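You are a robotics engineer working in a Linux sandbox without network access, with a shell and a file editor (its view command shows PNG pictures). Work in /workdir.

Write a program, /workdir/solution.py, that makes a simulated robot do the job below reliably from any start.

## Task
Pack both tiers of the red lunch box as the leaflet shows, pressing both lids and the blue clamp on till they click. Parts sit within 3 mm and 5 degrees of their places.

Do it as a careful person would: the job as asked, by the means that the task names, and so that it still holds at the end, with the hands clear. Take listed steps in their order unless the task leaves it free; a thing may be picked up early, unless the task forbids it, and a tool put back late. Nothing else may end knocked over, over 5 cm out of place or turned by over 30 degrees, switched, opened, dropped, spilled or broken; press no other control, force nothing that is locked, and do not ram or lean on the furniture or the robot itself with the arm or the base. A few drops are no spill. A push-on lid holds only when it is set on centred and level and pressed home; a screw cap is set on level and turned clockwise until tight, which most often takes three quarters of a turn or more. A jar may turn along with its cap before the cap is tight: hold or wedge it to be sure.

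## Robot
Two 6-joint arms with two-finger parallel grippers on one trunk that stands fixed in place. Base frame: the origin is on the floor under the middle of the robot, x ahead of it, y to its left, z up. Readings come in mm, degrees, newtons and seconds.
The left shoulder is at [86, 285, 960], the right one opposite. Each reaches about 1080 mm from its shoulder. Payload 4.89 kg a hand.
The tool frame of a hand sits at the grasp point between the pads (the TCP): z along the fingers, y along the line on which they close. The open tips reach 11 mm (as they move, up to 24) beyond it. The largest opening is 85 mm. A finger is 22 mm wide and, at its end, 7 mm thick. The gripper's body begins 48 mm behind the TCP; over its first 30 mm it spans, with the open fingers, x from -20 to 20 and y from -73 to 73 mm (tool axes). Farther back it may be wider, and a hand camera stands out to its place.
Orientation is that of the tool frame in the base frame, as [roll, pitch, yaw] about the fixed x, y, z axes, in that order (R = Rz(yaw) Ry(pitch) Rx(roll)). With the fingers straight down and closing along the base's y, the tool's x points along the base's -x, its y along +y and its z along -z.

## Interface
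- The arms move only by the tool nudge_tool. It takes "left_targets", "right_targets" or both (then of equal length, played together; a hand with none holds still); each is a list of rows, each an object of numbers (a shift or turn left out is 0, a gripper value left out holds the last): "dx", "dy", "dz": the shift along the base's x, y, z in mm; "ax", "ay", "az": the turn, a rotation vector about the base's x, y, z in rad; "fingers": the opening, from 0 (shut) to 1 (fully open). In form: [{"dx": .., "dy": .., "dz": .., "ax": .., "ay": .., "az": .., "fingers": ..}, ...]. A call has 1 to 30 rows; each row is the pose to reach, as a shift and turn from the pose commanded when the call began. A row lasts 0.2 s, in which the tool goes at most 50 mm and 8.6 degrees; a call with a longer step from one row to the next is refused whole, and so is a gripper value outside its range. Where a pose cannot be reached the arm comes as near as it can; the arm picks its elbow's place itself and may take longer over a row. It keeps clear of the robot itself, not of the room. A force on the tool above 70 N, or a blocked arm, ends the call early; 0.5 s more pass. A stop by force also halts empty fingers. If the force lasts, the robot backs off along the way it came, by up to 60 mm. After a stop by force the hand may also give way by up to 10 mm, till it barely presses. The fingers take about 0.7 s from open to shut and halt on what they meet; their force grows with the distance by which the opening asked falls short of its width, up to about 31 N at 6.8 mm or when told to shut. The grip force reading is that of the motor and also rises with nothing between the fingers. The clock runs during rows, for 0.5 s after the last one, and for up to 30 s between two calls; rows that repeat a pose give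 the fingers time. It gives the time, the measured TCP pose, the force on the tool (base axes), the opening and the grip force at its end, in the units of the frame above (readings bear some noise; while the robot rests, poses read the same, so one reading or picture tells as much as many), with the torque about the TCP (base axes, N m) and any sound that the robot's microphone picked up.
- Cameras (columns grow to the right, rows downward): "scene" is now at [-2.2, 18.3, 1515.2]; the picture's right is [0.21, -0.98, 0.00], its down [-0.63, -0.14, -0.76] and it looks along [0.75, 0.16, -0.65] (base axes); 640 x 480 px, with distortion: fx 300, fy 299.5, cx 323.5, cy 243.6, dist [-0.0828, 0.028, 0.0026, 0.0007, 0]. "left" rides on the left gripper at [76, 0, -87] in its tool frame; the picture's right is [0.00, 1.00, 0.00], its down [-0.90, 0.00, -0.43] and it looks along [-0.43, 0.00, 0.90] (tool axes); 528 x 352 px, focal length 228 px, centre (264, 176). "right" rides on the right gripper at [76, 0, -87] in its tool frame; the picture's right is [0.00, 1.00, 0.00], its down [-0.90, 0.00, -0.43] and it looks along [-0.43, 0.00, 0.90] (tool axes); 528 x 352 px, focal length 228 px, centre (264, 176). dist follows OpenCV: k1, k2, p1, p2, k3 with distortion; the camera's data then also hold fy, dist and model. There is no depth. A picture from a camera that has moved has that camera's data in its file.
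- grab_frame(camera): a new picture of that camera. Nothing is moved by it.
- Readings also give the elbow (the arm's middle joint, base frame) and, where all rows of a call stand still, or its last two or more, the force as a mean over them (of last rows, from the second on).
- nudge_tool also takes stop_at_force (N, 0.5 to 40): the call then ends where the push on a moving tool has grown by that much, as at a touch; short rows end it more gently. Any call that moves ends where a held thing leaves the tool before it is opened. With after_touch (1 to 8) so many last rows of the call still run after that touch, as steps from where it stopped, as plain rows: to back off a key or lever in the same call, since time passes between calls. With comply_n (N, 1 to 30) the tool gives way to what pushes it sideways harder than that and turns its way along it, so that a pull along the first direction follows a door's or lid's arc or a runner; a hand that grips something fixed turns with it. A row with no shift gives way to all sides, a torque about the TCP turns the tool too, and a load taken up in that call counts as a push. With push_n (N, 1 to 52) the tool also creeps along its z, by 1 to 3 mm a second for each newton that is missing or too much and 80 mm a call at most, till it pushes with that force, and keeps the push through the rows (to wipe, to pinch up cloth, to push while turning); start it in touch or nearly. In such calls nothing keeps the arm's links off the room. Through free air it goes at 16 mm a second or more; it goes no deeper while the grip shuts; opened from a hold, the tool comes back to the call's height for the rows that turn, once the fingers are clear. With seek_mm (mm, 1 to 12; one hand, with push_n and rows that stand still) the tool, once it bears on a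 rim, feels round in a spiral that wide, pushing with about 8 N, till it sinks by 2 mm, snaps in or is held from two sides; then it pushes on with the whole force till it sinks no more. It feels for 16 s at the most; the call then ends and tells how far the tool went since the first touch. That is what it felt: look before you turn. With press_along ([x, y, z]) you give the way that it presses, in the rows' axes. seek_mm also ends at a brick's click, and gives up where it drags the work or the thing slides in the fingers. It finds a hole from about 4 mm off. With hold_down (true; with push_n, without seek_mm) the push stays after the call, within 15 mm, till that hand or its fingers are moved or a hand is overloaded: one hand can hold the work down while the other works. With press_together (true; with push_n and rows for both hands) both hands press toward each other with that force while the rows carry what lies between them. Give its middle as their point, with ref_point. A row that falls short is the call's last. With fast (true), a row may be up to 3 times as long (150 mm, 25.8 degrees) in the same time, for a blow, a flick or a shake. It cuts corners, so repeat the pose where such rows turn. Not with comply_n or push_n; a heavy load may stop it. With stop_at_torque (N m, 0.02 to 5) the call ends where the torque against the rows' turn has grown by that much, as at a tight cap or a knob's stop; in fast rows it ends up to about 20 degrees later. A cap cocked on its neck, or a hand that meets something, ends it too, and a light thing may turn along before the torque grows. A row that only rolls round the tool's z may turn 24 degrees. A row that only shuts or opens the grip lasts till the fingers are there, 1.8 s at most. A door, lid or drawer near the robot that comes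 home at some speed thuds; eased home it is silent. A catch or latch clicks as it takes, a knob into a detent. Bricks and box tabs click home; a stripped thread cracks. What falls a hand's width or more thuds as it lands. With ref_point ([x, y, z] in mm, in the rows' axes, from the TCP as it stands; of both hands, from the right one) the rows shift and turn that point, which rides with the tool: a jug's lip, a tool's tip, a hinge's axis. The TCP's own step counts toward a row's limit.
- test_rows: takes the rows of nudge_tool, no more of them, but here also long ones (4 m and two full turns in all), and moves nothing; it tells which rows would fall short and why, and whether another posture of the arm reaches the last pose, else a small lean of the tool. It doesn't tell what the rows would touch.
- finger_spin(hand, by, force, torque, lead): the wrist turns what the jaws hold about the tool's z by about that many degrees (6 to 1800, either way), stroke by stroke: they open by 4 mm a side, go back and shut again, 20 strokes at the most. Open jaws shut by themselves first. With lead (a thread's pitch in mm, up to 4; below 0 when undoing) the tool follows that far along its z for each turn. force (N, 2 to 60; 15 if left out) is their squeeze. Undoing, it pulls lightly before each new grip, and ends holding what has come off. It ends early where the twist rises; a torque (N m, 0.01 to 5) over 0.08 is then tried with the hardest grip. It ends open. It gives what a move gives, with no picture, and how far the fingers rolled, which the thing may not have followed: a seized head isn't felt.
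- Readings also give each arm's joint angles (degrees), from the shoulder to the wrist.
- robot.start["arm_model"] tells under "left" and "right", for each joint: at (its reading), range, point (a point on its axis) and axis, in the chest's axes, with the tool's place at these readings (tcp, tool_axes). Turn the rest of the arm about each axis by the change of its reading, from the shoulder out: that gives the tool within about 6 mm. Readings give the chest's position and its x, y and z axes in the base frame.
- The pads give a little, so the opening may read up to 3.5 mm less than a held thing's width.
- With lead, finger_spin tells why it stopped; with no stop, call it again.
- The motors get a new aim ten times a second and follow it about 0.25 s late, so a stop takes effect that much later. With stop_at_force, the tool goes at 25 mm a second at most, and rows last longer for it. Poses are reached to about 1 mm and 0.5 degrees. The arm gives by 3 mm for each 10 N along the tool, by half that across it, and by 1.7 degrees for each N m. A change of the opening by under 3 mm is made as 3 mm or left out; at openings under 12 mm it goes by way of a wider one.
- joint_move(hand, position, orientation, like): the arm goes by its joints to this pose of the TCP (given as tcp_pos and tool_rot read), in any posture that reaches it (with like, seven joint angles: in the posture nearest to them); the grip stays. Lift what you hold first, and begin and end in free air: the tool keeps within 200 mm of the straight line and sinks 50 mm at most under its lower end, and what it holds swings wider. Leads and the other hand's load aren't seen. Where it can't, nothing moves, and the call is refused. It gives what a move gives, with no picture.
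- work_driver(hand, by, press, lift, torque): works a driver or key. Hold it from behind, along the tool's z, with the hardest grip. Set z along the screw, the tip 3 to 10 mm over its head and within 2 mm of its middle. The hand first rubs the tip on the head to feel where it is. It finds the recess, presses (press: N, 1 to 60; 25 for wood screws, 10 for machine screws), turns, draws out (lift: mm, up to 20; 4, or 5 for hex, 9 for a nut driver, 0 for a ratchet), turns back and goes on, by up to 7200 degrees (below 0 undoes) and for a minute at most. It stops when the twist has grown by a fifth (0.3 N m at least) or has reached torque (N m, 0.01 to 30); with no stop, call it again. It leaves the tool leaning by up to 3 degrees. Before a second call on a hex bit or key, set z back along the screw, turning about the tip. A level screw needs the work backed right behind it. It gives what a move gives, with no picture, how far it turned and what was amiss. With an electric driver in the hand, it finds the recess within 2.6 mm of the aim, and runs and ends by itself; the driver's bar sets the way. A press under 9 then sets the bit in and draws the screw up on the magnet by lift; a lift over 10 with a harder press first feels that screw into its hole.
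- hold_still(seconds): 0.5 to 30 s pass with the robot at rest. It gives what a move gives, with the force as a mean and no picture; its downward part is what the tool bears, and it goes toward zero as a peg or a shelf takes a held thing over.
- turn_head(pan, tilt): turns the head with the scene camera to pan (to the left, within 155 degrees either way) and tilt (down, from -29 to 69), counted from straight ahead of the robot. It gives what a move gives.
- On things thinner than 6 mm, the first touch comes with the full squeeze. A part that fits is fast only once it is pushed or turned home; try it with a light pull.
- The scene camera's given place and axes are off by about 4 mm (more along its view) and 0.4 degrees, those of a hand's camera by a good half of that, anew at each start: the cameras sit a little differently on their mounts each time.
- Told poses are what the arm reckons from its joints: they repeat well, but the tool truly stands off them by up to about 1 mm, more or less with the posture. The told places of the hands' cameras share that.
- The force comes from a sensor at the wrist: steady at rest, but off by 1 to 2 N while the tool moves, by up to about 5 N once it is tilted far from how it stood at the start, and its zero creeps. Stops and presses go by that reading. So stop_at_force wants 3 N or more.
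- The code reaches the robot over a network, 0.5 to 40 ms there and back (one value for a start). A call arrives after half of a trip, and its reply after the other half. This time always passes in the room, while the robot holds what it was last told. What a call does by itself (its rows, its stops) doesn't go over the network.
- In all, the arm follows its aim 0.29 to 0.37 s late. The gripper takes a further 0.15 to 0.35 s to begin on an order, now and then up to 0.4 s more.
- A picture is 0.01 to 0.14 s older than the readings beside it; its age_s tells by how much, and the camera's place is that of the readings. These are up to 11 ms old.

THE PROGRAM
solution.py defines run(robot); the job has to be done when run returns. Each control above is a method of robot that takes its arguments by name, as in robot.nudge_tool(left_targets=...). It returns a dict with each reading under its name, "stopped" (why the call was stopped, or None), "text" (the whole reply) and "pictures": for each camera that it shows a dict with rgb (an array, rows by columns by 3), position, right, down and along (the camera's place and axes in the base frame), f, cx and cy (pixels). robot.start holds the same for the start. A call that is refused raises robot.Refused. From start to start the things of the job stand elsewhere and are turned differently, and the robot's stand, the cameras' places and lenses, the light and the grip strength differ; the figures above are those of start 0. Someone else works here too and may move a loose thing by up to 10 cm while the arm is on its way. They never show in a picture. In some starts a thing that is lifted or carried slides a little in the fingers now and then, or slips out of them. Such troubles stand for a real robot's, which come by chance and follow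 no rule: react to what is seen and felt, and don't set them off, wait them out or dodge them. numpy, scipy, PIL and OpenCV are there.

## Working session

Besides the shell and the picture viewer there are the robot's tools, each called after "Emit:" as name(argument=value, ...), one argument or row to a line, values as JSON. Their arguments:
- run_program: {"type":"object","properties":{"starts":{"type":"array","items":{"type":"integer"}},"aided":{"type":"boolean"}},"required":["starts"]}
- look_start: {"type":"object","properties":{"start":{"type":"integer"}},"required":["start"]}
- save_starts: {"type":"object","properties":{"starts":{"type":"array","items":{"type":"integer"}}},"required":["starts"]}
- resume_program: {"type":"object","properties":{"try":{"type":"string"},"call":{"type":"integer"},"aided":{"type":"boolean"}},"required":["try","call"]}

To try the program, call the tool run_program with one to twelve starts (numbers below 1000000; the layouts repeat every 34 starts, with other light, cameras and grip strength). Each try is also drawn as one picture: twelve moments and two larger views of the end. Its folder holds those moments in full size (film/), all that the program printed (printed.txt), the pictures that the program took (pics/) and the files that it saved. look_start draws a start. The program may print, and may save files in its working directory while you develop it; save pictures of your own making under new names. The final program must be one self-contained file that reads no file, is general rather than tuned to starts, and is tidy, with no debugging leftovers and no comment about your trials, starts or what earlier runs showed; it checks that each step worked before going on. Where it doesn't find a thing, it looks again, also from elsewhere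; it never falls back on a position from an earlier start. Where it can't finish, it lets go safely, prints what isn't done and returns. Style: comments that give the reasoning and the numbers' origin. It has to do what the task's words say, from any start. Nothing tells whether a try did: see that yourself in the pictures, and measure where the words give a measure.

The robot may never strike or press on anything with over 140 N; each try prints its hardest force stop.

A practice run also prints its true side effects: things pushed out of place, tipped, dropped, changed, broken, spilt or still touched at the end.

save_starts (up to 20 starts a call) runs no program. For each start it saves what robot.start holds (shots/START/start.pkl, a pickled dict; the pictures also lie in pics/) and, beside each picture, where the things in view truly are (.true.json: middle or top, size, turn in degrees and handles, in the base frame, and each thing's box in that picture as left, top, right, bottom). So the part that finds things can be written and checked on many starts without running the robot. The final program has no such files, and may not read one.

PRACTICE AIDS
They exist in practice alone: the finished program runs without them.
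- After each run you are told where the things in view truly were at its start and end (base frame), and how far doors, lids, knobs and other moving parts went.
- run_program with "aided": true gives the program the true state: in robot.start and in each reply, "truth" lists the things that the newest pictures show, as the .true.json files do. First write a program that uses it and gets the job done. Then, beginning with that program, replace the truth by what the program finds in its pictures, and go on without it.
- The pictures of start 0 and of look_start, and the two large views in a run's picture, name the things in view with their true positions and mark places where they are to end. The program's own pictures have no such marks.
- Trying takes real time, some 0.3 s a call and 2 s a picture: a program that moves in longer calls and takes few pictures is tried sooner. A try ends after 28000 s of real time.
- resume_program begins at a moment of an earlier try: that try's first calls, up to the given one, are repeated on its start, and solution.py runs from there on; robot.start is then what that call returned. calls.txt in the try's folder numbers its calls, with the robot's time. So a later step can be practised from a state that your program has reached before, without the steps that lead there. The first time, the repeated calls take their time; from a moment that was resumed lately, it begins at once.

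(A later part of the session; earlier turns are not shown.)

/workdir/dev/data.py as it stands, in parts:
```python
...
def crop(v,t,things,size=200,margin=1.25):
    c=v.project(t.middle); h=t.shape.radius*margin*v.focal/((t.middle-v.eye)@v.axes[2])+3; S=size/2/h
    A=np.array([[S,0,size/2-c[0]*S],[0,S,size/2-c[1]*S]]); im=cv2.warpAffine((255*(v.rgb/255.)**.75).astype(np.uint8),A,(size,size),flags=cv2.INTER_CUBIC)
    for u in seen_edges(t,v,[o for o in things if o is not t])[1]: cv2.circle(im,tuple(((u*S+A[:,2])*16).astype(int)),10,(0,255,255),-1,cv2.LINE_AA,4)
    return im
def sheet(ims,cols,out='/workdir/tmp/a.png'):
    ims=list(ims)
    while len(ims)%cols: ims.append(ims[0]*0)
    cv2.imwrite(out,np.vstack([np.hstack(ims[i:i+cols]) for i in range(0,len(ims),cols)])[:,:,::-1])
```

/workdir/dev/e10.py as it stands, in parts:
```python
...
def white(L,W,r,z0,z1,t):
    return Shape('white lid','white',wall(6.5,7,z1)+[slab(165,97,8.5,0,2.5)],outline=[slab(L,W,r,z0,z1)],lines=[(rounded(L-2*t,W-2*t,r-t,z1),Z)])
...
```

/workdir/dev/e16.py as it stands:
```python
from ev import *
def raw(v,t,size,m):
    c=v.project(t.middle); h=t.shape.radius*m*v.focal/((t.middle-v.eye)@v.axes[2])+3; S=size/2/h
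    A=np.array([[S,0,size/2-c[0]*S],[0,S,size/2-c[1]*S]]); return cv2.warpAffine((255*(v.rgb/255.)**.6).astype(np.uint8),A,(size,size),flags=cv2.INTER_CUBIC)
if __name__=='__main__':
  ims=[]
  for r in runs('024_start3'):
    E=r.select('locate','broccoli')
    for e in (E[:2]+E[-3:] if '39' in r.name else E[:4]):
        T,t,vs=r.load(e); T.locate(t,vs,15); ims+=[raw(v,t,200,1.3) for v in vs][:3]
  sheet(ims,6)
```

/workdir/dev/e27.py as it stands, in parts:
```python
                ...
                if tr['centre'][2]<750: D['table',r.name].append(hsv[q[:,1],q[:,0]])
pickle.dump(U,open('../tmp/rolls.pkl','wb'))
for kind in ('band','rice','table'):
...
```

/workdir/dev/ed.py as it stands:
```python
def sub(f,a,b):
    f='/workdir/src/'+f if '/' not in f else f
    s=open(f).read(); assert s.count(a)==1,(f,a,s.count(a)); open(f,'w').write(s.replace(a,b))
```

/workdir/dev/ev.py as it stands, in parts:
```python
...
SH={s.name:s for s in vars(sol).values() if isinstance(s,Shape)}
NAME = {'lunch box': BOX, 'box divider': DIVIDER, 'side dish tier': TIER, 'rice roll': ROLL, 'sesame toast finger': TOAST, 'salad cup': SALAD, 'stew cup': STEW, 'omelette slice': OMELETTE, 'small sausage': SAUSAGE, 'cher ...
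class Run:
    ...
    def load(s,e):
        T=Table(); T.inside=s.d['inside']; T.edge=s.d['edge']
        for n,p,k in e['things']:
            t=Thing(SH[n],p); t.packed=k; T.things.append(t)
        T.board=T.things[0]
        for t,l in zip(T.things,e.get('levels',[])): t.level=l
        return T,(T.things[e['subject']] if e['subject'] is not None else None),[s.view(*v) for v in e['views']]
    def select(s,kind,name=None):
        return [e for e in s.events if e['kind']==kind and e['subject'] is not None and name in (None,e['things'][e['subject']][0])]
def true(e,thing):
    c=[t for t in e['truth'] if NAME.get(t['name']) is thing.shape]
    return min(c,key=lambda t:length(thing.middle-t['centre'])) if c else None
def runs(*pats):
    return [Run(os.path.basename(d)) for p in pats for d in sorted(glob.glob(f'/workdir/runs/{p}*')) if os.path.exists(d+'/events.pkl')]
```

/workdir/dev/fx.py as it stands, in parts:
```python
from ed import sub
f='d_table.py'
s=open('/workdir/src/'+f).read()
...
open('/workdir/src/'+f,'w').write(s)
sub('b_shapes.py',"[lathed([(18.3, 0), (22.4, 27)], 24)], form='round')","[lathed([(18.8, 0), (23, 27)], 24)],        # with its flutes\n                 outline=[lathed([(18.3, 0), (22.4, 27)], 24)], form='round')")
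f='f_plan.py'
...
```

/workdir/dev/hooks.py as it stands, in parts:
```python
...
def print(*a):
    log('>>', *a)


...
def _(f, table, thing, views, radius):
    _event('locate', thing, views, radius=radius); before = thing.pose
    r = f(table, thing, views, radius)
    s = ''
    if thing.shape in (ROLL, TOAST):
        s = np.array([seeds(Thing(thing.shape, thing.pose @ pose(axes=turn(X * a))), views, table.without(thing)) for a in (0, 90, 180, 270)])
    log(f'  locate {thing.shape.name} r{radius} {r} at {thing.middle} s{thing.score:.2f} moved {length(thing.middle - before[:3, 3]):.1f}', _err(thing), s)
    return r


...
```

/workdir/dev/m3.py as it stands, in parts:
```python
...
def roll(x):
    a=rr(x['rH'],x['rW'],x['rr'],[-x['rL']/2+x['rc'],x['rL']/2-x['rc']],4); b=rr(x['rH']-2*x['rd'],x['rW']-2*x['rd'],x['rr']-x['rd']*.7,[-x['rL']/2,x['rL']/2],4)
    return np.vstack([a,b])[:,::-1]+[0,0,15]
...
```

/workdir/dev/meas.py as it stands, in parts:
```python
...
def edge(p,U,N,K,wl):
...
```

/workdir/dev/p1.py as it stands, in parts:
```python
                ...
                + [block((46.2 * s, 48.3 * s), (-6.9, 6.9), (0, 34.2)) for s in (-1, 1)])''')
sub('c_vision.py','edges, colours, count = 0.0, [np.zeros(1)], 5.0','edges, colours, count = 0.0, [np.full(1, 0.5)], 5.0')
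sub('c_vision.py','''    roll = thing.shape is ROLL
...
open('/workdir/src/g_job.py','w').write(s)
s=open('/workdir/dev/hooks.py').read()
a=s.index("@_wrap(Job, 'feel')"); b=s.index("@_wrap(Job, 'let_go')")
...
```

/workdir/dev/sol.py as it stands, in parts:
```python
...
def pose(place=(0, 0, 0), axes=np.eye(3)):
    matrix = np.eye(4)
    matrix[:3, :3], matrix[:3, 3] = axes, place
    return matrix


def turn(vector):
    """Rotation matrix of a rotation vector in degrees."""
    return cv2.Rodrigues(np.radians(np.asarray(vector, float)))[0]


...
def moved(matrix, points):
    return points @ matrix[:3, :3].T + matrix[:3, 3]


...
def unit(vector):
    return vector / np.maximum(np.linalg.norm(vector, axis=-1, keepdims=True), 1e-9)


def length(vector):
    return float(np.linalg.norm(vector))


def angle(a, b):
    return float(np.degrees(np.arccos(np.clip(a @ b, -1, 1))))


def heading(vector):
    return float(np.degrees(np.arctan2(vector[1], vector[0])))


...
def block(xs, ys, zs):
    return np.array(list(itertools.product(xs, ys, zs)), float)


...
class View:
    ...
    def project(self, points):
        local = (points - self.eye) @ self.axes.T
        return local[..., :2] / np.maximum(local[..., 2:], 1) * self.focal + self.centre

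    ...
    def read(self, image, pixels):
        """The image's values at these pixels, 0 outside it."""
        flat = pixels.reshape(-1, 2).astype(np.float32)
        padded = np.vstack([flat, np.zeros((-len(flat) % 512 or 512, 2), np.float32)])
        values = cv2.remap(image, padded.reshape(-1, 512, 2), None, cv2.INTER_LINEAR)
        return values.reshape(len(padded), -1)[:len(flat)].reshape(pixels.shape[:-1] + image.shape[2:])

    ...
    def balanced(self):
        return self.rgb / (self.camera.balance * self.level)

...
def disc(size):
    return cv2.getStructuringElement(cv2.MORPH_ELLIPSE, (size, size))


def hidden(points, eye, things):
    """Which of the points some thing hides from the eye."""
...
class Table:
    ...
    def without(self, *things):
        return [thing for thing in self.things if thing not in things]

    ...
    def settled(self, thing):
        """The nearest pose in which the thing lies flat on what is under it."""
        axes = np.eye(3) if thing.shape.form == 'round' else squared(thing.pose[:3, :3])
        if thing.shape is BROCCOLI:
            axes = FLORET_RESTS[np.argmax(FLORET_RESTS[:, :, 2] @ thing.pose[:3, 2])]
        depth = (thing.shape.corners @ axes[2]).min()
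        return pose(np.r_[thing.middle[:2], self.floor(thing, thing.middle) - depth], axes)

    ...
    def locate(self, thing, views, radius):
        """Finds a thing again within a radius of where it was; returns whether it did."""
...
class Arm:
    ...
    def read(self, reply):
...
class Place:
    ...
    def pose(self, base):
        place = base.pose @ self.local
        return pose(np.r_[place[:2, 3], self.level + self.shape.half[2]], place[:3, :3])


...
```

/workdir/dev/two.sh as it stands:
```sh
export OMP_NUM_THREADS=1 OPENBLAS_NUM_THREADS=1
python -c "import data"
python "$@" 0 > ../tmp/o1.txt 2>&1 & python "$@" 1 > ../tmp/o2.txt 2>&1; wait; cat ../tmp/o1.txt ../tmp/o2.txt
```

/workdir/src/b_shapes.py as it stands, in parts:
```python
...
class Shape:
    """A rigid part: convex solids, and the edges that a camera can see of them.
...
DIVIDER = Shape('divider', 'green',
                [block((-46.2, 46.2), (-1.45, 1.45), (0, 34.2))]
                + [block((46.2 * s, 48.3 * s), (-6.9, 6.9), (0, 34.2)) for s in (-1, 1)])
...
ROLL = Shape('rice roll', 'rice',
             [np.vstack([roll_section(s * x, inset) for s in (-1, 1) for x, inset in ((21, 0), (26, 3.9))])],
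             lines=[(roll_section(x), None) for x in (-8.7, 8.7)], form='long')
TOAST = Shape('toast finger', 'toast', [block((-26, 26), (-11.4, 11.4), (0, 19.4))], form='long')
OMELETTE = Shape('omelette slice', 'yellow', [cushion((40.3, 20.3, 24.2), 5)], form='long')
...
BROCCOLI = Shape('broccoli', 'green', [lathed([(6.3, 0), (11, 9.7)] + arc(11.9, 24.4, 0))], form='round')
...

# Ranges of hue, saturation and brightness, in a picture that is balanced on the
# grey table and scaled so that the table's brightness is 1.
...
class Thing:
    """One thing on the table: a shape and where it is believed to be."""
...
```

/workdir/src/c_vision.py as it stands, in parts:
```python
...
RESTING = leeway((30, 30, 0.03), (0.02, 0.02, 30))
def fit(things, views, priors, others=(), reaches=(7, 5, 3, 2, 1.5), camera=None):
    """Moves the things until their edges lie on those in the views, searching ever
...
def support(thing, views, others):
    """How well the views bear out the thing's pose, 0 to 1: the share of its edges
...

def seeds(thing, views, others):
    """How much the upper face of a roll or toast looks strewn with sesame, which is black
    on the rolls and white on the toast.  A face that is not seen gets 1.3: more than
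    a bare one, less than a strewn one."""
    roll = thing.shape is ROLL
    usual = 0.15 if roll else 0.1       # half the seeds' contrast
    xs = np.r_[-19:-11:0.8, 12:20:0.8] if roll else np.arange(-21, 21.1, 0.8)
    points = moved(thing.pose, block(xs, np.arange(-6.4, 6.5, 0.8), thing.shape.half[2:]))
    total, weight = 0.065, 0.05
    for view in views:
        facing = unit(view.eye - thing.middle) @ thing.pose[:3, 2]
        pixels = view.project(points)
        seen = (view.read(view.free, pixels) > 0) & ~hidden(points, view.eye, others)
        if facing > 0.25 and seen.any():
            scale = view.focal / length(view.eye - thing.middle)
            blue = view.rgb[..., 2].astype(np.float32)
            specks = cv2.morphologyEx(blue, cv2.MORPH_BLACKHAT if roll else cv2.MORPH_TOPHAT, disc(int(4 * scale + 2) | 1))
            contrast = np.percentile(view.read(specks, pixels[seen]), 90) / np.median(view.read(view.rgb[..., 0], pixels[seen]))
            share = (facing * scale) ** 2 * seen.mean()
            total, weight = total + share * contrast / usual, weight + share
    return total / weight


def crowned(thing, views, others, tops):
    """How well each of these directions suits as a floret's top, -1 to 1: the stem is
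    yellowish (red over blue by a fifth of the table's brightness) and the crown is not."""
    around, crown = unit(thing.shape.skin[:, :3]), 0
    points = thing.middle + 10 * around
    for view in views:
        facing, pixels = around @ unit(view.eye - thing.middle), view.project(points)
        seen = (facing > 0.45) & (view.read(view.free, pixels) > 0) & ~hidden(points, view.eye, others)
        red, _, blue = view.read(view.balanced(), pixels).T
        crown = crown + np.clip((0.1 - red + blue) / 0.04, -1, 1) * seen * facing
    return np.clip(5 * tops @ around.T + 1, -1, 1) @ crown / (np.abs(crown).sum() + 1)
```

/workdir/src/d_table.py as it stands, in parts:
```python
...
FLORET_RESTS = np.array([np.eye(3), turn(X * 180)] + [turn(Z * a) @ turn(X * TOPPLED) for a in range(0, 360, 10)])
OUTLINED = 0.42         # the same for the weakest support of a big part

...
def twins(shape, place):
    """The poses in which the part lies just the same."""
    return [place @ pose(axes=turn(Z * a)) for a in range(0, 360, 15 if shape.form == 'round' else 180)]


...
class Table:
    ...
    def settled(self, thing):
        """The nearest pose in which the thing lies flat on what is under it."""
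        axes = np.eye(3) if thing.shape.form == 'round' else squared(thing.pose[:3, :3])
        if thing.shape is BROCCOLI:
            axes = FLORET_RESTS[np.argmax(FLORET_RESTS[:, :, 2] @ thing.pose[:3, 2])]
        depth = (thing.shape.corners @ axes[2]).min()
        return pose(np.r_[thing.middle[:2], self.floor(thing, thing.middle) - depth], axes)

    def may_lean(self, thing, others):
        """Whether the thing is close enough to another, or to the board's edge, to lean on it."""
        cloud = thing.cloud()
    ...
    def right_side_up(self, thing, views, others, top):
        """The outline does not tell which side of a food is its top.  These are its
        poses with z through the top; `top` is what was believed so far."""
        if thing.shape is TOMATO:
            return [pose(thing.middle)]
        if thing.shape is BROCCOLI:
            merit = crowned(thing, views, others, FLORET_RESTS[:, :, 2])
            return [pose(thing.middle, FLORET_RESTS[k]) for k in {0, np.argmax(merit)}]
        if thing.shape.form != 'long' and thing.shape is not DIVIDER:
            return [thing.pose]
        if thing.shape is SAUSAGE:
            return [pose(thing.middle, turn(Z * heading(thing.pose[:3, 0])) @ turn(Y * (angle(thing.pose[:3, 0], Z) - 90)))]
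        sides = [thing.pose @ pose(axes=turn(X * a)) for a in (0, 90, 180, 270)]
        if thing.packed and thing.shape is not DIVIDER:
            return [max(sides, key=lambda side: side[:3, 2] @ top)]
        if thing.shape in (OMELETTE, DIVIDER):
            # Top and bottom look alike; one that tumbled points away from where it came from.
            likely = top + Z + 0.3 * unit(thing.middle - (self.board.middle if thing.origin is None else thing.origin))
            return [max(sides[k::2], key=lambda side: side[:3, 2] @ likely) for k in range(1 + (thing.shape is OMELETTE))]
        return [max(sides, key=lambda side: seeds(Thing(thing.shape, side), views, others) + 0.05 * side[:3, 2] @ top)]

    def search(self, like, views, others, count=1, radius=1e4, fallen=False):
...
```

```bash
cd /workdir/dev; cat > e29.py <<'E'
from ev import *
U=pickle.load(open('../tmp/rolls.pkl','rb')); R={}
xs=np.arange(-26,26,.4); th=np.radians(np.arange(-180,180,1.5))
Xg,Tg=np.meshgrid(xs,th,indexing='ij')
y,z=(np.sign(v)*np.abs(v)**.76 for v in (np.sin(Tg),np.cos(Tg)))
ins=np.clip(np.abs(Xg)-21,0,9)*.78
P=np.stack([Xg,(15.8-ins)*y,(15-ins)*z],-1).reshape(-1,3); N=np.stack([0*Xg,np.sin(Tg),np.cos(Tg)],-1).reshape(-1,3)
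ims=[];acc=0
for name,call,p,tilt,packed,s in U:
    r=R.setdefault(name,None) or Run(name); R[name]=r
    e=[e for e in r.select('locate','rice roll') if e['call']==call][0]; T,t,vs=r.load(e); t.pose=p
    tot=0;w=0
    for v in vs:
        pts=moved(p,P); f=(unit(v.eye-pts)*(N@p[:3,:3].T)).sum(1); px=v.project(pts)
        k=(f>.3)*(v.read(v.free,px)>0)*~hidden(pts,v.eye,T.without(t))*f**2
        tot=tot+v.read(v.balanced().mean(2),px)*k; w=w+k
    im=(tot/(w+1e-3)).reshape(Xg.shape)
    if len(ims)<18 and (call%3==0 or tilt==22): ims.append(cv2.putText(np.dstack([np.clip(im*150,0,255).astype(np.uint8)]*3).copy(),f'{name[9:]} {call} t{tilt}',(2,12),0,.4,(255,255,0)))
sheet(ims,6)
E
python e29.py
```

```text
(no output)
```

View /workdir/tmp/a.png

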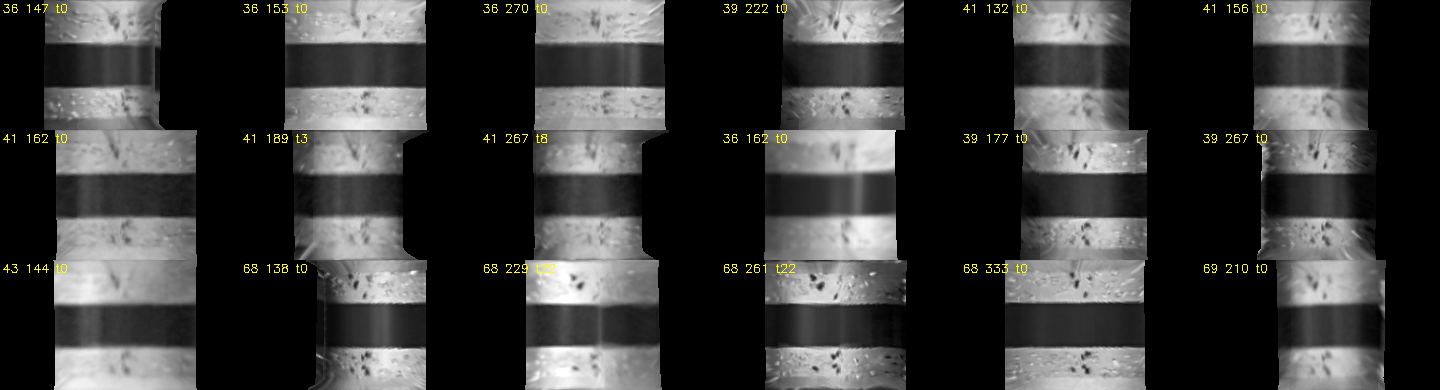

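```bash
cd /workdir/dev; cat > e30.py <<'E'
from ev import *
def profile(thing,views,others,thr,face):
    angles=np.arange(0,360,4)
    normals=np.array([turn(X*a)[:,2] for a in angles])@thing.pose[:3,:3].T
    points=thing.middle+15.3*normals[:,None]+np.r_[-19:-11:0.7,11.5:19.5:0.7][:,None]*thing.pose[:3,0]
    total=weight=0
    for view in views:
        scale=view.focal/length(view.eye-thing.middle); blue=view.rgb[...,2].astype(np.float32)
        specks=1-blue/(cv2.medianBlur(view.rgb[...,2],int(7*scale)|1)+1.0)
        px=view.project(points); facing=(unit(view.eye-points)*normals[:,None]).sum(-1)
        seen=(facing>face)*(view.read(view.free,px)>0)*~hidden(points.reshape(-1,3),view.eye,others).reshape(facing.shape)*(facing*scale)**2
        total=total+(np.clip(view.read(specks.astype(np.float32),px)-thr,0,.3)*seen).mean(1); weight=weight+seen.mean(1)
    return angles,total,weight
if __name__=='__main__':
  U=pickle.load(open('../tmp/rolls.pkl','rb')); R={}; out={}
  for name,call,p,tilt,packed,s in U:
    r=R.setdefault(name,None) or Run(name); R[name]=r
    e=[e for e in r.select('locate','rice roll') if e['call']==call][0]; T,t,vs=r.load(e); t.pose=p
    for thr in (.06,.1,.15):
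        a,tot,w=profile(t,vs,T.without(t),thr,.45); g=lambda v:ndimage.gaussian_filter1d(v,3.5,mode='wrap')
        pr=g(tot)/(g(w)+.05); k=np.argmax(pr); d=(a-a[k]+180)%360-180
        out.setdefault(thr,[]).append(((a[k]+180)%360-180,tilt,pr[k],pr[np.abs(d)>45].max(),w[k],packed))
  for thr,o in out.items():
    o=np.array(o,float); m=o[:,1]==0
    print(thr,'angles',np.unique(o[m,0],return_counts=True),'peak',1000*np.percentile(o[m,2],(0,5,50)),'off',1000*np.percentile(o[m,3],(50,95,100)),'tilted',o[~m,:2].tolist())
E
python e30.py
```

```text
0.06 angles (array([-96., -92., -88., -80., -72., -16., -12.,  -8.,  -4.,  68.,  76.,  88.,  92.]), array([ 1,  2,  1,  2,  1,  4, 11, 41,  8,  1,  2,  6,  2])) peak [28.31 37.7  55.25] off [24.2  62.05 75.49] tilted [[-4.0, 3.0], [-76.0, 8.0], [16.0, 22.0], [12.0, 22.0]]
0.1 angles (array([-96., -92., -80., -72., -16., -12.,  -8.,  -4.,   0.,  68.,  76.,  88.,  92.]), array([ 1,  3,  2,  1,  5, 11, 42,  7,  1,  1,  2,  5,  1])) peak [20.22 28.35 47.7 ] off [17.61 54.19 59.78] tilted [[-4.0, 3.0], [0.0, 8.0], [16.0, 22.0], [12.0, 22.0]]
0.15 angles (array([-96., -92., -80., -76., -16., -12.,  -8.,  -4.,   0.,   4.,  16.,  68.,  76.,  88.,  92.]), array([ 1,  1,  2,  1,  5, 10, 42,  7,  2,  2,  1,  1,  2,  4,  1])) peak [13.42 19.08 40.2 ] off [11.76 45.29 53.69] tilted [[-4.0, 3.0], [4.0, 8.0], [16.0, 22.0], [12.0, 22.0]]
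```

```bash
cd /workdir/dev; cat > e31.py <<'E'
from ev import *
U=pickle.load(open('../tmp/rolls.pkl','rb')); R={}
xs=np.arange(-26,26,.2); ys=np.arange(-13,13,.2)
Xg,Yg=np.meshgrid(xs,ys,indexing='ij')
Zg=15.2*(1-np.abs(Yg/16)**2.63)**(1/2.63)-np.clip(np.abs(Xg)-21,0,9)*.78
P=np.stack([Xg,Yg,Zg],-1).reshape(-1,3)
L=[]
for name,call,p,tilt,packed,s in U:
    if tilt: continue
    r=R.setdefault(name,None) or Run(name); R[name]=r
    e=[e for e in r.select('locate','rice roll') if e['call']==call][0]; T,t,vs=r.load(e); t.pose=p
    for v in vs:
        pts=moved(p,P); px=v.project(pts)
        if unit(v.eye-t.middle)[2]<.8 or (v.read(v.free,px)>0).mean()<.99 or hidden(pts[::50],v.eye,T.without(t)).mean()>.02: continue
        im=v.read(v.balanced()[...,2].copy(),px).reshape(Xg.shape); L.append(im/np.percentile(im,80))
print(len(L)); M=np.mean(L,0)
hp=lambda a:((a-ndimage.gaussian_filter(a,8))*((np.abs(Xg)>10.5)&(np.abs(Xg)<22)&(np.abs(Yg)<9))).astype(np.float32)
for it in range(3):
    A=[]
    for im in L:
        c=cv2.matchTemplate(np.pad(hp(im),10),hp(M),cv2.TM_CCORR); i,j=np.unravel_index(c.argmax(),c.shape); A.append(np.roll(im,(10-i,10-j),(0,1)))
    M=np.mean(A,0)
B=ndimage.gaussian_filter(M,1); pk=(B==ndimage.minimum_filter(B,7))&(np.abs(Xg)>10)&(np.abs(Xg)<23)&(np.abs(Yg)<11)
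for i,j in np.argwhere(pk):
    if B[i,j]<.85: print(f'({xs[i]:.1f}, {ys[j]:.1f}) {B[i,j]:.2f}')
cv2.imwrite('../tmp/a.png',cv2.resize(np.clip(M.T*230,0,255).astype(np.uint8),None,fx=3,fy=3))
E
python e31.py
```

```text
133
(-19.6, -5.6) 0.28
(-18.2, 5.8) 0.49
(-16.2, -3.2) 0.20
(-11.8, 3.2) 0.38
(11.6, 4.4) 0.27
(13.0, 1.8) 0.37
(13.6, -9.4) 0.83
(16.8, 2.6) 0.36
(18.0, -5.0) 0.37
(18.8, 4.6) 0.28
```

View /workdir/tmp/a.png

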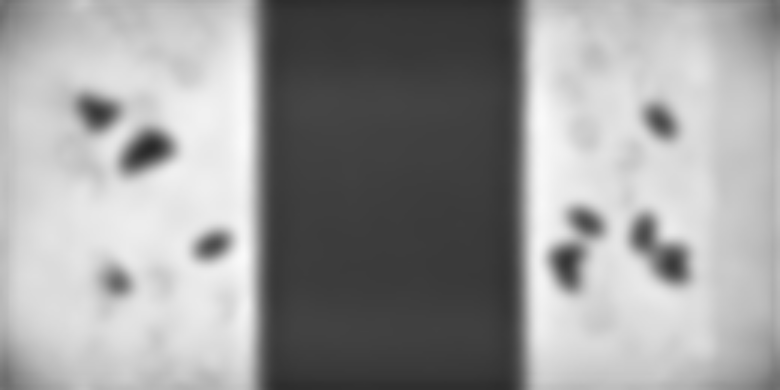

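```bash
cd /workdir/dev; cat > e30.py <<'E'
from ev import *
SES=np.array([(-19.6,-5.6),(-18.2,5.8),(-16.2,-3.2),(-11.8,3.2),(11.6,4.4),(13,1.8),(16.8,2.6),(18,-5),(18.8,4.6)])
def prof(thing,views,others,h,blur,face):
    S=np.c_[SES,np.full(9,h)]
    A=np.array([(a,b) for a in np.arange(-180,180,1.5) for b in (0,180)])
    turns=np.array([turn(X*a)@turn(Z*b) for a,b in A])
    points=moved(thing.pose,S@turns.transpose(0,2,1)); normals=turns[:,:,2]@thing.pose[:3,:3].T
    total=weight=0
    for view in views:
        scale=view.focal/length(view.eye-thing.middle); blue=view.rgb[...,2].astype(np.float32)+1
        specks=cv2.GaussianBlur(1-blue/cv2.morphologyEx(blue,cv2.MORPH_CLOSE,disc(int(5*scale)|1)),(0,0),blur*scale)
        px=view.project(points); facing=(normals@unit(view.eye-thing.middle))[:,None]
        seen=(facing>face)*(view.read(view.free,px)>0)*~hidden(points.reshape(-1,3),view.eye,others).reshape(px.shape[:2])*(facing*scale)**2
        total=total+(view.read(specks,px)*seen).mean(1); weight=weight+seen.mean(1)
    return A,total,weight
if __name__=='__main__':
  U=pickle.load(open('../tmp/rolls.pkl','rb')); R={}; out={}
  for name,call,p,tilt,packed,s in U:
    r=R.setdefault(name,None) or Run(name); R[name]=r
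    e=[e for e in r.select('locate','rice roll') if e['call']==call][0]; T,t,vs=r.load(e); t.pose=p
    for key in ((15.2,.5,.3),(15.2,.9,.3),(14.5,.5,.3),(15.9,.5,.3),(15.2,.5,.5)):
        A,tot,w=prof(t,vs,T.without(t),*key)
        pr=tot/(w+.1); k=np.argmax(pr); d=(A[:,0]-A[k,0]+180)%360-180
        out.setdefault(key,[]).append((A[k,0],tilt,pr[k],pr[np.abs(d)>45].max(),A[k,1],packed))
  for key,o in out.items():
    o=np.array(o,float); m=o[:,1]==0
    print(key,'angles',*np.unique(o[m,0],return_counts=True),'flips',(o[m,4]>0).sum(),'peak',np.percentile(o[m,2],(0,5,50)),'off',np.percentile(o[m,3],(50,95,100)),'tilted',o[~m,:2].tolist())
E
python e30.py
```

```text
(15.2, 0.5, 0.3) angles [-3.  -1.5  0.   1.5] [ 1 17 61  3] flips 0 peak [0.19 0.25 0.44] off [0.15 0.38 0.44] tilted [[1.5, 3.0], [6.0, 8.0], [22.5, 22.0], [22.5, 22.0]]
(15.2, 0.9, 0.3) angles [-76.5  -3.   -1.5   0.    1.5  72. ] [ 2  2 20 55  2  1] flips 2 peak [0.15 0.19 0.32] off [0.14 0.34 0.39] tilted [[1.5, 3.0], [6.0, 8.0], [22.5, 22.0], [22.5, 22.0]]
(14.5, 0.5, 0.3) angles [-82.5 -66.   -4.5  -3.   -1.5   0.    1.5   3.    4.5  73.5  76.5] [ 2  2  3  7 18 29 11  7  1  1  1] flips 4 peak [0.13 0.19 0.31] off [0.15 0.34 0.44] tilted [[3.0, 3.0], [-78.0, 8.0], [21.0, 22.0], [22.5, 22.0]]
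(15.9, 0.5, 0.3) angles [-3.  -1.5  0.   1.5] [ 1 11 67  3] flips 0 peak [0.22 0.28 0.5 ] off [0.16 0.38 0.47] tilted [[1.5, 3.0], [7.5, 8.0], [24.0, 22.0], [24.0, 22.0]]
(15.2, 0.5, 0.5) angles [-3.  -1.5  0.   1.5] [ 1 17 61  3] flips 0 peak [0.19 0.25 0.44] off [0.16 0.39 0.42] tilted [[1.5, 3.0], [6.0, 8.0], [24.0, 22.0], [22.5, 22.0]]
```

```bash
cd /workdir/dev; cat > /tmp/p.py <<'E'
from ed import sub
sub('c_vision.py','''def seeds(thing, views, others):
    """How much the upper face of a roll or toast looks strewn with sesame, which is black
    on the rolls and white on the toast.  A face that is not seen gets 1.3: more than
    a bare one, less than a strewn one."""
    roll = thing.shape is ROLL
    usual = 0.15 if roll else 0.1       # half the seeds' contrast
    xs = np.r_[-19:-11:0.8, 12:20:0.8] if roll else np.arange(-21, 21.1, 0.8)
    points = moved(thing.pose, block(xs, np.arange(-6.4, 6.5, 0.8), thing.shape.half[2:]))
''','''def sesame_turns(thing, views, others):
    """Poses of a roll, turned about its length, and how much darker its top then is at the
    black seeds than beside them.  A side that is not seen gets 0.08: more than
    a bare one, less than the strewn one."""
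    poses = np.array([thing.pose @ pose(axes=turn(X * a) @ turn(Z * b)) for a in range(0, 360, 2) for b in (0, 180)])
    rows = np.stack([SESAME] + [SESAME * (0, 1, 1) + X * x for x in (-19, -15.5, -12, 12, 15.5, 19)], 1)
    points = np.einsum('pij,srj->psri', poses[:, :3, :3], rows) + thing.middle
    total, weight = 0.008, 0.1
    for view in views:
        scale, blue = view.focal / length(view.eye - thing.middle), view.rgb[..., 2] + np.float32(1)
        specks = 1 - blue / cv2.morphologyEx(blue, cv2.MORPH_CLOSE, disc(int(5 * scale) | 1))
        pixels, facing = view.project(points), poses[:, None, :3, 2] @ unit(view.eye - thing.middle)
        dark = view.read(cv2.GaussianBlur(specks, (0, 0), scale / 2), pixels)
        seen = (facing > 0.35) & (view.read(view.free, pixels[..., 0, :]) > 0)
        seen[seen] = ~hidden(points[seen][:, 0], view.eye, others)
        share = seen * (facing * scale) ** 2
        total, weight = total + (share * (dark[..., 0] - dark[..., 1:].mean(-1))).mean(1), weight + share.mean(1)
    return poses, total / weight


def seeds(thing, views, others):
    """How much the upper face of a toast looks strewn with white sesame.  A face that
    is not seen gets 1.3: more than a bare one, less than a strewn one."""
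    usual = 0.1         # half the seeds' contrast
    points = moved(thing.pose, block(np.arange(-21, 21.1, 0.8), np.arange(-6.4, 6.5, 0.8), thing.shape.half[2:]))
''')
sub('c_vision.py','cv2.MORPH_BLACKHAT if roll else cv2.MORPH_TOPHAT','cv2.MORPH_TOPHAT')
sub('b_shapes.py','''TOAST = Shape(''','''# The black seeds on its top; all rolls are strewn alike.
SESAME = np.array([(x, y, 15.5) for x, y in ((-19.6, -5.6), (-18.2, 5.8), (-16.2, -3.2), (-11.8, 3.2), (11.6, 4.4),
                                             (13, 1.8), (16.8, 2.6), (18, -5), (18.8, 4.6))])
TOAST = Shape(''')
E
PYTHONPATH=. python /tmp/p.py; cat > e32.py <<'E'
from ev import *
part=int(sys.argv[1]); o=[]
E=[(r,e) for r in runs('022','024','025','026') for e in r.select('locate','rice roll') if len(e['views'])<=3]
for r,e in E[part::2]:
    T,t,vs=r.load(e); tr=true(e,t); ot=T.without(t)
    if not tr or length(t.middle-tr['centre'])>15: continue
    if tr['tilt'] in (0,22,7,8,9,3,2,180): t.pose=pose(tr['centre'],turn(Z*(tr['yaw']+90))); fit([t],vs,[RESTING],ot,(4,3,2,1.5))
    else: T.locate(t,vs,15)
    t0=time.time(); P,m=sesame_turns(t,vs,ot); k=np.argmax(m); tilt=angle(P[k,:3,2],Z); far=P[:,:3,2]@P[k,:3,2]<.7
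    odd=np.abs(m-.08)>1e-4
    o.append((m[k],m[far&odd].max(),tr['tilt']))
    if abs(tilt-tr['tilt'])>3 or m[k]<.13: print(r.name,e['call'],f's{support(t,vs,ot):.2f} tilt {tilt:.0f}/{tr["tilt"]} peak {m[k]:.2f} off {m[far&odd].max():.2f} packed {t.packed}')
o=np.array(o); print(len(o),np.percentile(o[o[:,2]<100,0],(0,5,50)),np.percentile(o[:,1],(50,95,100)),time.time()-t0)
E
bash two.sh e32.py
```

```text
024_start36 162 s0.51 tilt 0/0 peak 0.11 off 0.03 packed False
024_start39 186 s0.81 tilt 90/90 peak 0.12 off 0.04 packed False
026_start73 166 s0.66 tilt 116/180 peak 0.08 off 0.02 packed False
57 [0.11 0.14 0.25] [0.04 0.08 0.1 ] 0.024309158325195312
022_start39 231 s0.79 tilt 90/90 peak 0.12 off 0.03 packed False
024_start43 170 s0.48 tilt 4/0 peak 0.15 off 0.06 packed True
026_start68 270 s0.69 tilt 102/180 peak 0.08 off 0.03 packed False
026_start72 309 s0.70 tilt 116/180 peak 0.08 off 0.03 packed False
026_start73 135 s0.68 tilt 92/90 peak 0.08 off 0.03 packed False
56 [0.08 0.14 0.26] [0.05 0.09 0.1 ] 0.017049789428710938
```

```bash
cd /workdir/dev; cat > e33.py <<'E'
from ev import *
xs=np.arange(-28,28,.2); ys=np.arange(-13,13,.2)
Xg,Yg=np.meshgrid(xs,ys,indexing='ij'); P=np.stack([Xg,Yg,0*Xg+9.7],-1).reshape(-1,3)
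L=[]; ims=[]
for r in runs('022','024','025','026'):
  for e in r.select('locate','toast finger'):
    if len(e['views'])>3: continue
    T,t,vs=r.load(e); tr=true(e,t)
    if not tr or tr['tilt'] or length(t.middle-tr['centre'])>15: continue
    t.pose=pose(tr['centre'],turn(Z*(tr['yaw']+90))); t.pose=T.settled(t); p=t.pose
    for v in vs:
        pts=moved(p,P); px=v.project(pts)
        if unit(v.eye-t.middle)[2]<.8 or (v.read(v.free,px)>0).mean()<.99 or hidden(pts[::50],v.eye,T.without(t)).mean()>.1: continue
        im=v.read(v.balanced().astype(np.float32),px).reshape(*Xg.shape,3); L.append(im/np.median(im[...,0]))
print(len(L)); g=lambda a:a[...,2]; M=np.mean(L,0)
hp=lambda a:((a-ndimage.gaussian_filter(a,8))*((np.abs(Xg)<22)&(np.abs(Yg)<8))).astype(np.float32)
for it in range(3):
    A=[];S=[]
    for im in L:
        c=cv2.matchTemplate(np.pad(hp(g(im)),10),hp(g(M)),cv2.TM_CCORR); i,j=np.unravel_index(c.argmax(),c.shape); A.append(np.roll(im,(10-i,10-j),(0,1))); S.append((i-10,j-10))
    M=np.mean(A,0)
print(np.mean(S,0),np.std(S,0))
B=ndimage.gaussian_filter(g(M),1); pk=(B==ndimage.maximum_filter(B,7))&(np.abs(Xg)<25)&(np.abs(Yg)<11)
print([(round(xs[i],1),round(ys[j],1),round(B[i,j],2)) for i,j in np.argwhere(pk) if B[i,j]>np.median(B)+.06])
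f=lambda a,s:cv2.resize(np.clip(a.transpose(1,0,2)*190,0,255).astype(np.uint8),None,fx=s,fy=s)
top=f(M,3); bot=np.vstack([np.hstack([f(a,1) for a in A[k::len(A)//6][:3]]) for k in (0,7)])
cv2.imwrite('../tmp/a.png',np.vstack([top,bot])[...,::-1])
E
python e33.py | sed 's/np.float..//g'
```

```text
137
[ 0.42 -0.01] [4.22 4.15]
[((-22.8), (-0.2), (0.78)), ((-21.0), (-8.2), (0.81)), ((-20.8), (3.6), (0.78)), ((-20.6), (-5.2), (0.83)), ((-20.6), (6.2), (0.81)), ((-19.0), (-5.4), (0.83)), ((-18.4), (7.4), (0.78)), ((-17.8), (-1.6), (0.81)), ((-16.2), (-1.0), (0.8)), ((-14.2), (-3.6), (0.82)), ((-14.2), (2.0), (0.86)), ((-13.6), (6.6), (0.84)), ((-13.0), (-0.0), (0.82)), ((-12.6), (-8.2), (0.81)), ((-11.2), (7.6), (0.79)), ((-9.8), (-1.2), (0.87)), ((-9.4), (8.6), (0.82)), ((-9.2), (4.6), (0.83)), ((-9.0), (1.2), (0.84)), ((-7.4), (-3.2), (0.85)), ((-6.0), (2.2), (0.82)), ((-4.8), (-2.0), (0.88)), ((-4.2), (-5.0), (0.84)), ((-2.8), (-6.2), (0.85)), ((-2.4), (-8.2), (0.84)), ((-2.2), (7.4), (0.83)), ((-2.0), (-3.4), (0.86)), ((-0.0), (-5.6), (0.85)), ((0.4), (-1.8), (0.85)), ((0.6), (3.0), (0.85)), ((2.4), (-5.8), (0.88)), ((3.0), (-3.4), (0.87)), ((5.2), (-8.0), (0.86)), ((5.4), (-7.2), (0.86)), ((6.2), (1.4), (0.88)), ((7.4), (4.2), (0.85)), ((8.0), (1.4), (0.88)), ((8.6), (-8.2), (0.81)), ((10.8), (-1.6), (0.84)), ((12.6), (-1.0), (0.87)), ((13.2), (-7.0), (0.87)), ((14.4), (1.2), (0.82)), ((15.4), (9.0), (0.8)), ((16.0), (-6.8), (0.84)), ((16.4), (-3.0), (0.84)), ((16.8), (-7.0), (0.84)), ((18.0), (5.6), (0.79)), ((19.8), (3.4), (0.82)), ((20.6), (0.2), (0.84)), ((21.6), (-7.2), (0.81)), ((22.2), (2.2), (0.81))]
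```

View /workdir/tmp/a.png

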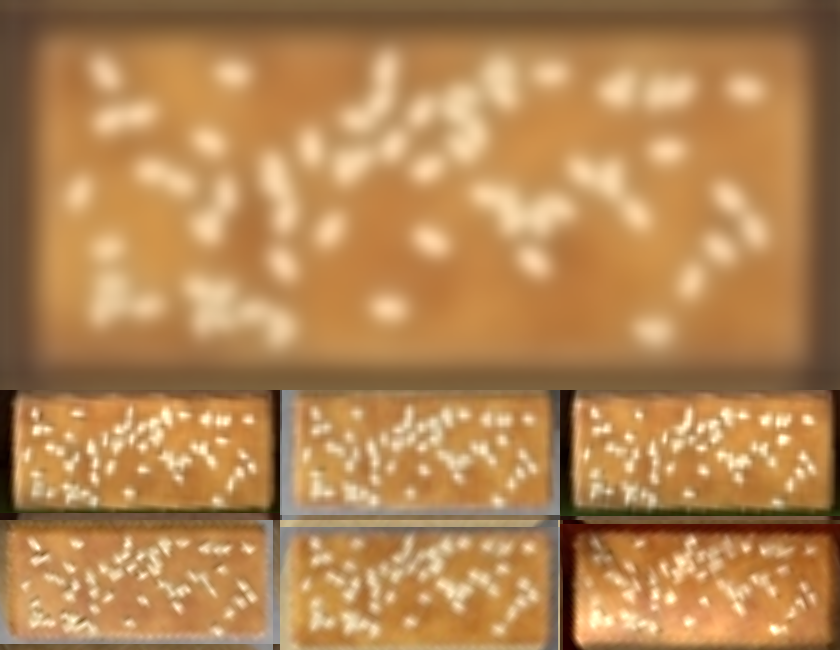

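```bash
cd /workdir/dev; cat > /tmp/p.py <<'E'
from ed import sub
import re
f='/workdir/src/c_vision.py'; s=open(f).read()
a=s.index('def sesame_turns'); b=s.index('def crowned')
s=s[:a]+'''def strewn(shape, poses, views, others):
    """For each pose of a roll or toast, how much its sesame stands out in the views against
    other spots on its top: 0.1 to 0.4 where the pose is right, up to 0.05 where it is
    wrong.  Where the top is not to be seen, it is taken as 0.07."""
    seeds, middle = SESAME[shape], poses[:, :3, 3].mean(0)
    spots = np.stack([np.c_[np.roll(seeds[:, 0], k * len(seeds) // 5), seeds[:, 1:]] for k in range(5)], 1)
    points = np.einsum('pij,skj->pski', poses[:, :3, :3], spots) + poses[:, None, None, :3, 3]
    total, weight = 0.007, 0.1
    for view in views:
        scale, blue = view.focal / length(view.eye - middle), view.rgb[..., 2] + np.float32(1)
        bare = cv2.morphologyEx(blue, cv2.MORPH_CLOSE if shape is ROLL else cv2.MORPH_OPEN, disc(int(5 * scale) | 1))
        pixels, facing = view.project(points), poses[:, None, :3, 2] @ unit(view.eye - middle)
        specks = view.read(cv2.GaussianBlur(np.abs(blue - bare) / np.maximum(blue, bare), (0, 0), scale / 2), pixels)
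        seen = (facing > 0.35) & (view.read(view.free, pixels[..., 0, :]) > 0)
        seen[seen] = ~hidden(points[seen][:, 0], view.eye, others)
        share = seen * (facing * scale) ** 2
        total, weight = total + (share * (specks[..., 0] - specks[..., 1:].mean(-1))).mean(1), weight + share.mean(1)
    return total / weight


'''+s[b:]
open(f,'w').write(s)
sub('b_shapes.py','''# The black seeds on its top; all rolls are strewn alike.
SESAME = np.array([(x, y, 15.5) for x, y in ((-19.6, -5.6), (-18.2, 5.8), (-16.2, -3.2), (-11.8, 3.2), (11.6, 4.4),
                                             (13, 1.8), (16.8, 2.6), (18, -5), (18.8, 4.6))])
''','')
sub('b_shapes.py','''# Ranges of hue''','''# All rolls are strewn with black sesame in the same pattern, and all toast with white.
SESAME = {shape: np.array([(x, y, shape.half[2]) for x, y in seeds]) for shape, seeds in (
    (ROLL, ((-19.6, -5.6), (-18.2, 5.8), (-16.2, -3.2), (-11.8, 3.2), (11.6, 4.4), (13, 1.8), (16.8, 2.6),
            (18, -5), (18.8, 4.6))),
    (TOAST, ((-22.8, -0.2), (-21, -8.2), (-20.6, 6.2), (-17.8, -1.6), (-14.2, 2), (-13.6, 6.6), (-12.6, -8.2),
             (-9.8, -1.2), (-9.2, 4.6), (-4.8, -2), (-2.2, 7.4), (0.6, 3), (2.4, -5.8), (6.2, 1.4), (8.6, -8.2),
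             (12.6, -1), (13.2, -7), (15.4, 9), (16.4, -3), (18, 5.6), (21.6, -7.2), (22.2, 2.2))))}

# Ranges of hue''')
sub('d_table.py','''        if thing.packed and thing.shape is not DIVIDER:
            return [max(sides, key=lambda side: side[:3, 2] @ top)]
        if thing.shape in (OMELETTE, DIVIDER):
            # Top and bottom look alike; one that tumbled points away from where it came from.
            likely = top + Z + 0.3 * unit(thing.middle - (self.board.middle if thing.origin is None else thing.origin))
            return [max(sides[k::2], key=lambda side: side[:3, 2] @ likely) for k in range(1 + (thing.shape is OMELETTE))]
        return [max(sides, key=lambda side: seeds(Thing(thing.shape, side), views, others) + 0.05 * side[:3, 2] @ top)]
''','''        # Top and bottom look alike; one that tumbled points away from where it came from.
        likely = top + Z + 0.3 * unit(thing.middle - (self.board.middle if thing.origin is None else thing.origin))
        return [max(sides[k::2], key=lambda side: side[:3, 2] @ likely) for k in range(1 + (thing.shape is OMELETTE))]
''')
sub('d_table.py','''        if thing.shape.form != 'long' and thing.shape is not DIVIDER:
''','''        if thing.shape in SESAME:
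            poses = thing.pose @ SESAME_TRIALS[thing.shape]
            flat = np.cos(4 * np.arctan2(poses[:, 2, 1], poses[:, 2, 2]))
            aside = np.linalg.norm(poses[:, :3, 3] - thing.middle, axis=1)
            merit = strewn(thing.shape, poses, views, others) + 0.01 * (flat + poses[:, :3, 2] @ top - aside / 4)
            return [poses[np.argmax(merit)]]
        if thing.shape.form != 'long' and thing.shape is not DIVIDER:
''')
sub('d_table.py','''OUTLINED = 0.42 ''','''# What the edges leave open: a roll is nearly round, and toast may be fitted to its neighbour's edge.
SESAME_TRIALS = {shape: np.array([pose(axes=turn(X * a) @ turn(Z * b)) @ pose(shift)
                                  for a in range(0, 360, step) for b in (0, 180) for shift in shifts])
                 for shape, step, shifts in ((ROLL, 2, [0 * X]),
                                             (TOAST, 90, block(np.arange(-2, 2.1), np.arange(-6, 6.1, 0.75), [0])))}
OUTLINED = 0.42 ''')
sub('d_table.py','''        if thing.shape is BROCCOLI:
            axes = FLORET_RESTS[np.argmax(FLORET_RESTS[:, :, 2] @ thing.pose[:3, 2])]
''','''        if thing.shape is BROCCOLI:
            axes = FLORET_RESTS[np.argmax(FLORET_RESTS[:, :, 2] @ thing.pose[:3, 2])]
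        elif thing.shape is ROLL and abs(axes[2, 0]) < 0.5:
            # It is round enough to stay turned about its length.
            rolled = heading((axes.T @ thing.pose[:3, :3])[1:, 1])
            axes = axes @ turn(X * rolled * (abs(rolled) > 4.5))
''')
f='/workdir/dev/hooks.py'; s=open(f).read()
s=s.replace("""        s = np.array([seeds(Thing(thing.shape, thing.pose @ pose(axes=turn(X * a))), views, table.without(thing)) for a in (0, 90, 180, 270)])""","""        s = f'ses {strewn(thing.shape, np.array(twins(thing.shape, thing.pose)), views, table.without(thing)).max():.2f}'""")
open(f,'w').write(s)
E
PYTHONPATH=. python /tmp/p.py; sed -i 's/print(r.name\[:3\],r.name\[9:\],e\[.call.\],/print(r.name[:3],r.name[9:],e["call"],f"ses{strewn(sh,np.array(twins(sh,t.pose)),vs,T.without(t)).max():.2f}" if sh in SESAME else "",/' e28.py
for p in 0 1; do bash two.sh e28.py "rice roll" $p 2 4;  bash two.sh e28.py "toast finger" $p 2 4; done
```

```text
026 68 145 ses0.05 s0.39 [-5.5 -5.6  5.9] y33 t28/0
026 68 194 ses-0.00 s0.38 [-5.1  1.7  2.3] y15 t24/2
026 74 200 ses0.32 s0.78 [0.7 0.1 0.1] y-8 t29/30
rice roll 3 of 31 0.8s scores [0.61 0.67 0.78]
026 68 179 ses0.06 s0.40 [-3.9 -1.9  0.7] y-17 t8/0
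026 72 196 ses0.07 s0.33 [1.1 5.3 1.7] y82 t107/0
rice roll 2 of 31 0.8s scores [0.57 0.64 0.77]
toast finger 0 of 24 0.9s scores [0.53 0.57 0.67]
toast finger 0 of 24 0.9s scores [0.45 0.55 0.68]
rice roll 0 of 26 0.9s scores [0.39 0.55 0.64]
rice roll 0 of 25 0.9s scores [0.39 0.54 0.64]
022 41 759 ses0.03 s0.66 [ 1.3  0.4 -2. ] y1 t21/0
022 41 773 ses0.03 s0.64 [-0.4  0.7  1.4] y-0 t90/0
022 41 787 ses0.07 s0.74 [ 0.3 -0.2 -0.3] y0 t180/0
toast finger 3 of 24 0.9s scores [0.53 0.62 0.72]
022 39 407 ses-0.01 s0.62 [ 2.6  0.7 -0.3] y-1 t0/0
022 41 751 ses0.07 s0.51 [ 0.8 -0.7 -0.7] y2 t85/0
022 41 780 ses0.03 s0.49 [-11.6  -2.9   1.4] y0 t90/0
toast finger 3 of 22 0.9s scores [0.54 0.58 0.69]
```

```bash
cd /workdir/dev; cat > e23.py <<'E'
from e16 import *
ims=[]
def show(run,name,call,m=1.5,S=210,both=True):
    r=Run(run); e=[e for e in r.select('locate',name) if e['call']==call][0]
    T,t,vs=r.load(e); b=t.middle; T.locate(t,vs,15); tr=true(e,t); print(run,call,'belief',b,'found',t.middle,'true',tr and (tr['centre'],tr['tilt']),round(t.score,2),[ (o.shape.name,o.middle.round()) for o in T.without(t) if length(o.middle-t.middle)<45])
    for v in (vs*3)[:3]: ims.append(raw(v,t,S,m)); ims.append(crop(v,t,T.things,S,m))
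if __name__=='__main__':
    for a in sys.argv[2:]:
        run,call=a.split(':'); show(run,sys.argv[1],int(call))
    sheet(ims,6)
E
python e23.py "toast finger" 022_start41:759 022_start41:773 022_start41:787 022_start39:407
```

```text
022_start41 759 belief [749.52 146.29 744.23] found [750.3  146.37 742.  ] true ([749.0, 146.0, 744.0], 0) 0.66 [('divider', array([753., 130., 752.])), ('rice roll', array([759., 110., 750.]))]
022_start41 773 belief [752.25 148.48 746.16] found [748.62 146.66 745.4 ] true ([749.0, 146.0, 744.0], 0) 0.64 [('divider', array([753., 130., 752.])), ('rice roll', array([759., 110., 750.]))]
022_start41 787 belief [741.94 144.47 745.4 ] found [749.27 145.75 743.71] true ([749.0, 146.0, 744.0], 0) 0.74 [('divider', array([753., 130., 752.])), ('rice roll', array([759., 110., 750.]))]
022_start39 407 belief [771.6  145.01 742.64] found [772.32 144.76 743.71] true ([770.0, 144.0, 744.0], 0) 0.59 [('divider', array([813., 144., 751.])), ('toast finger', array([799., 144., 744.]))]
```

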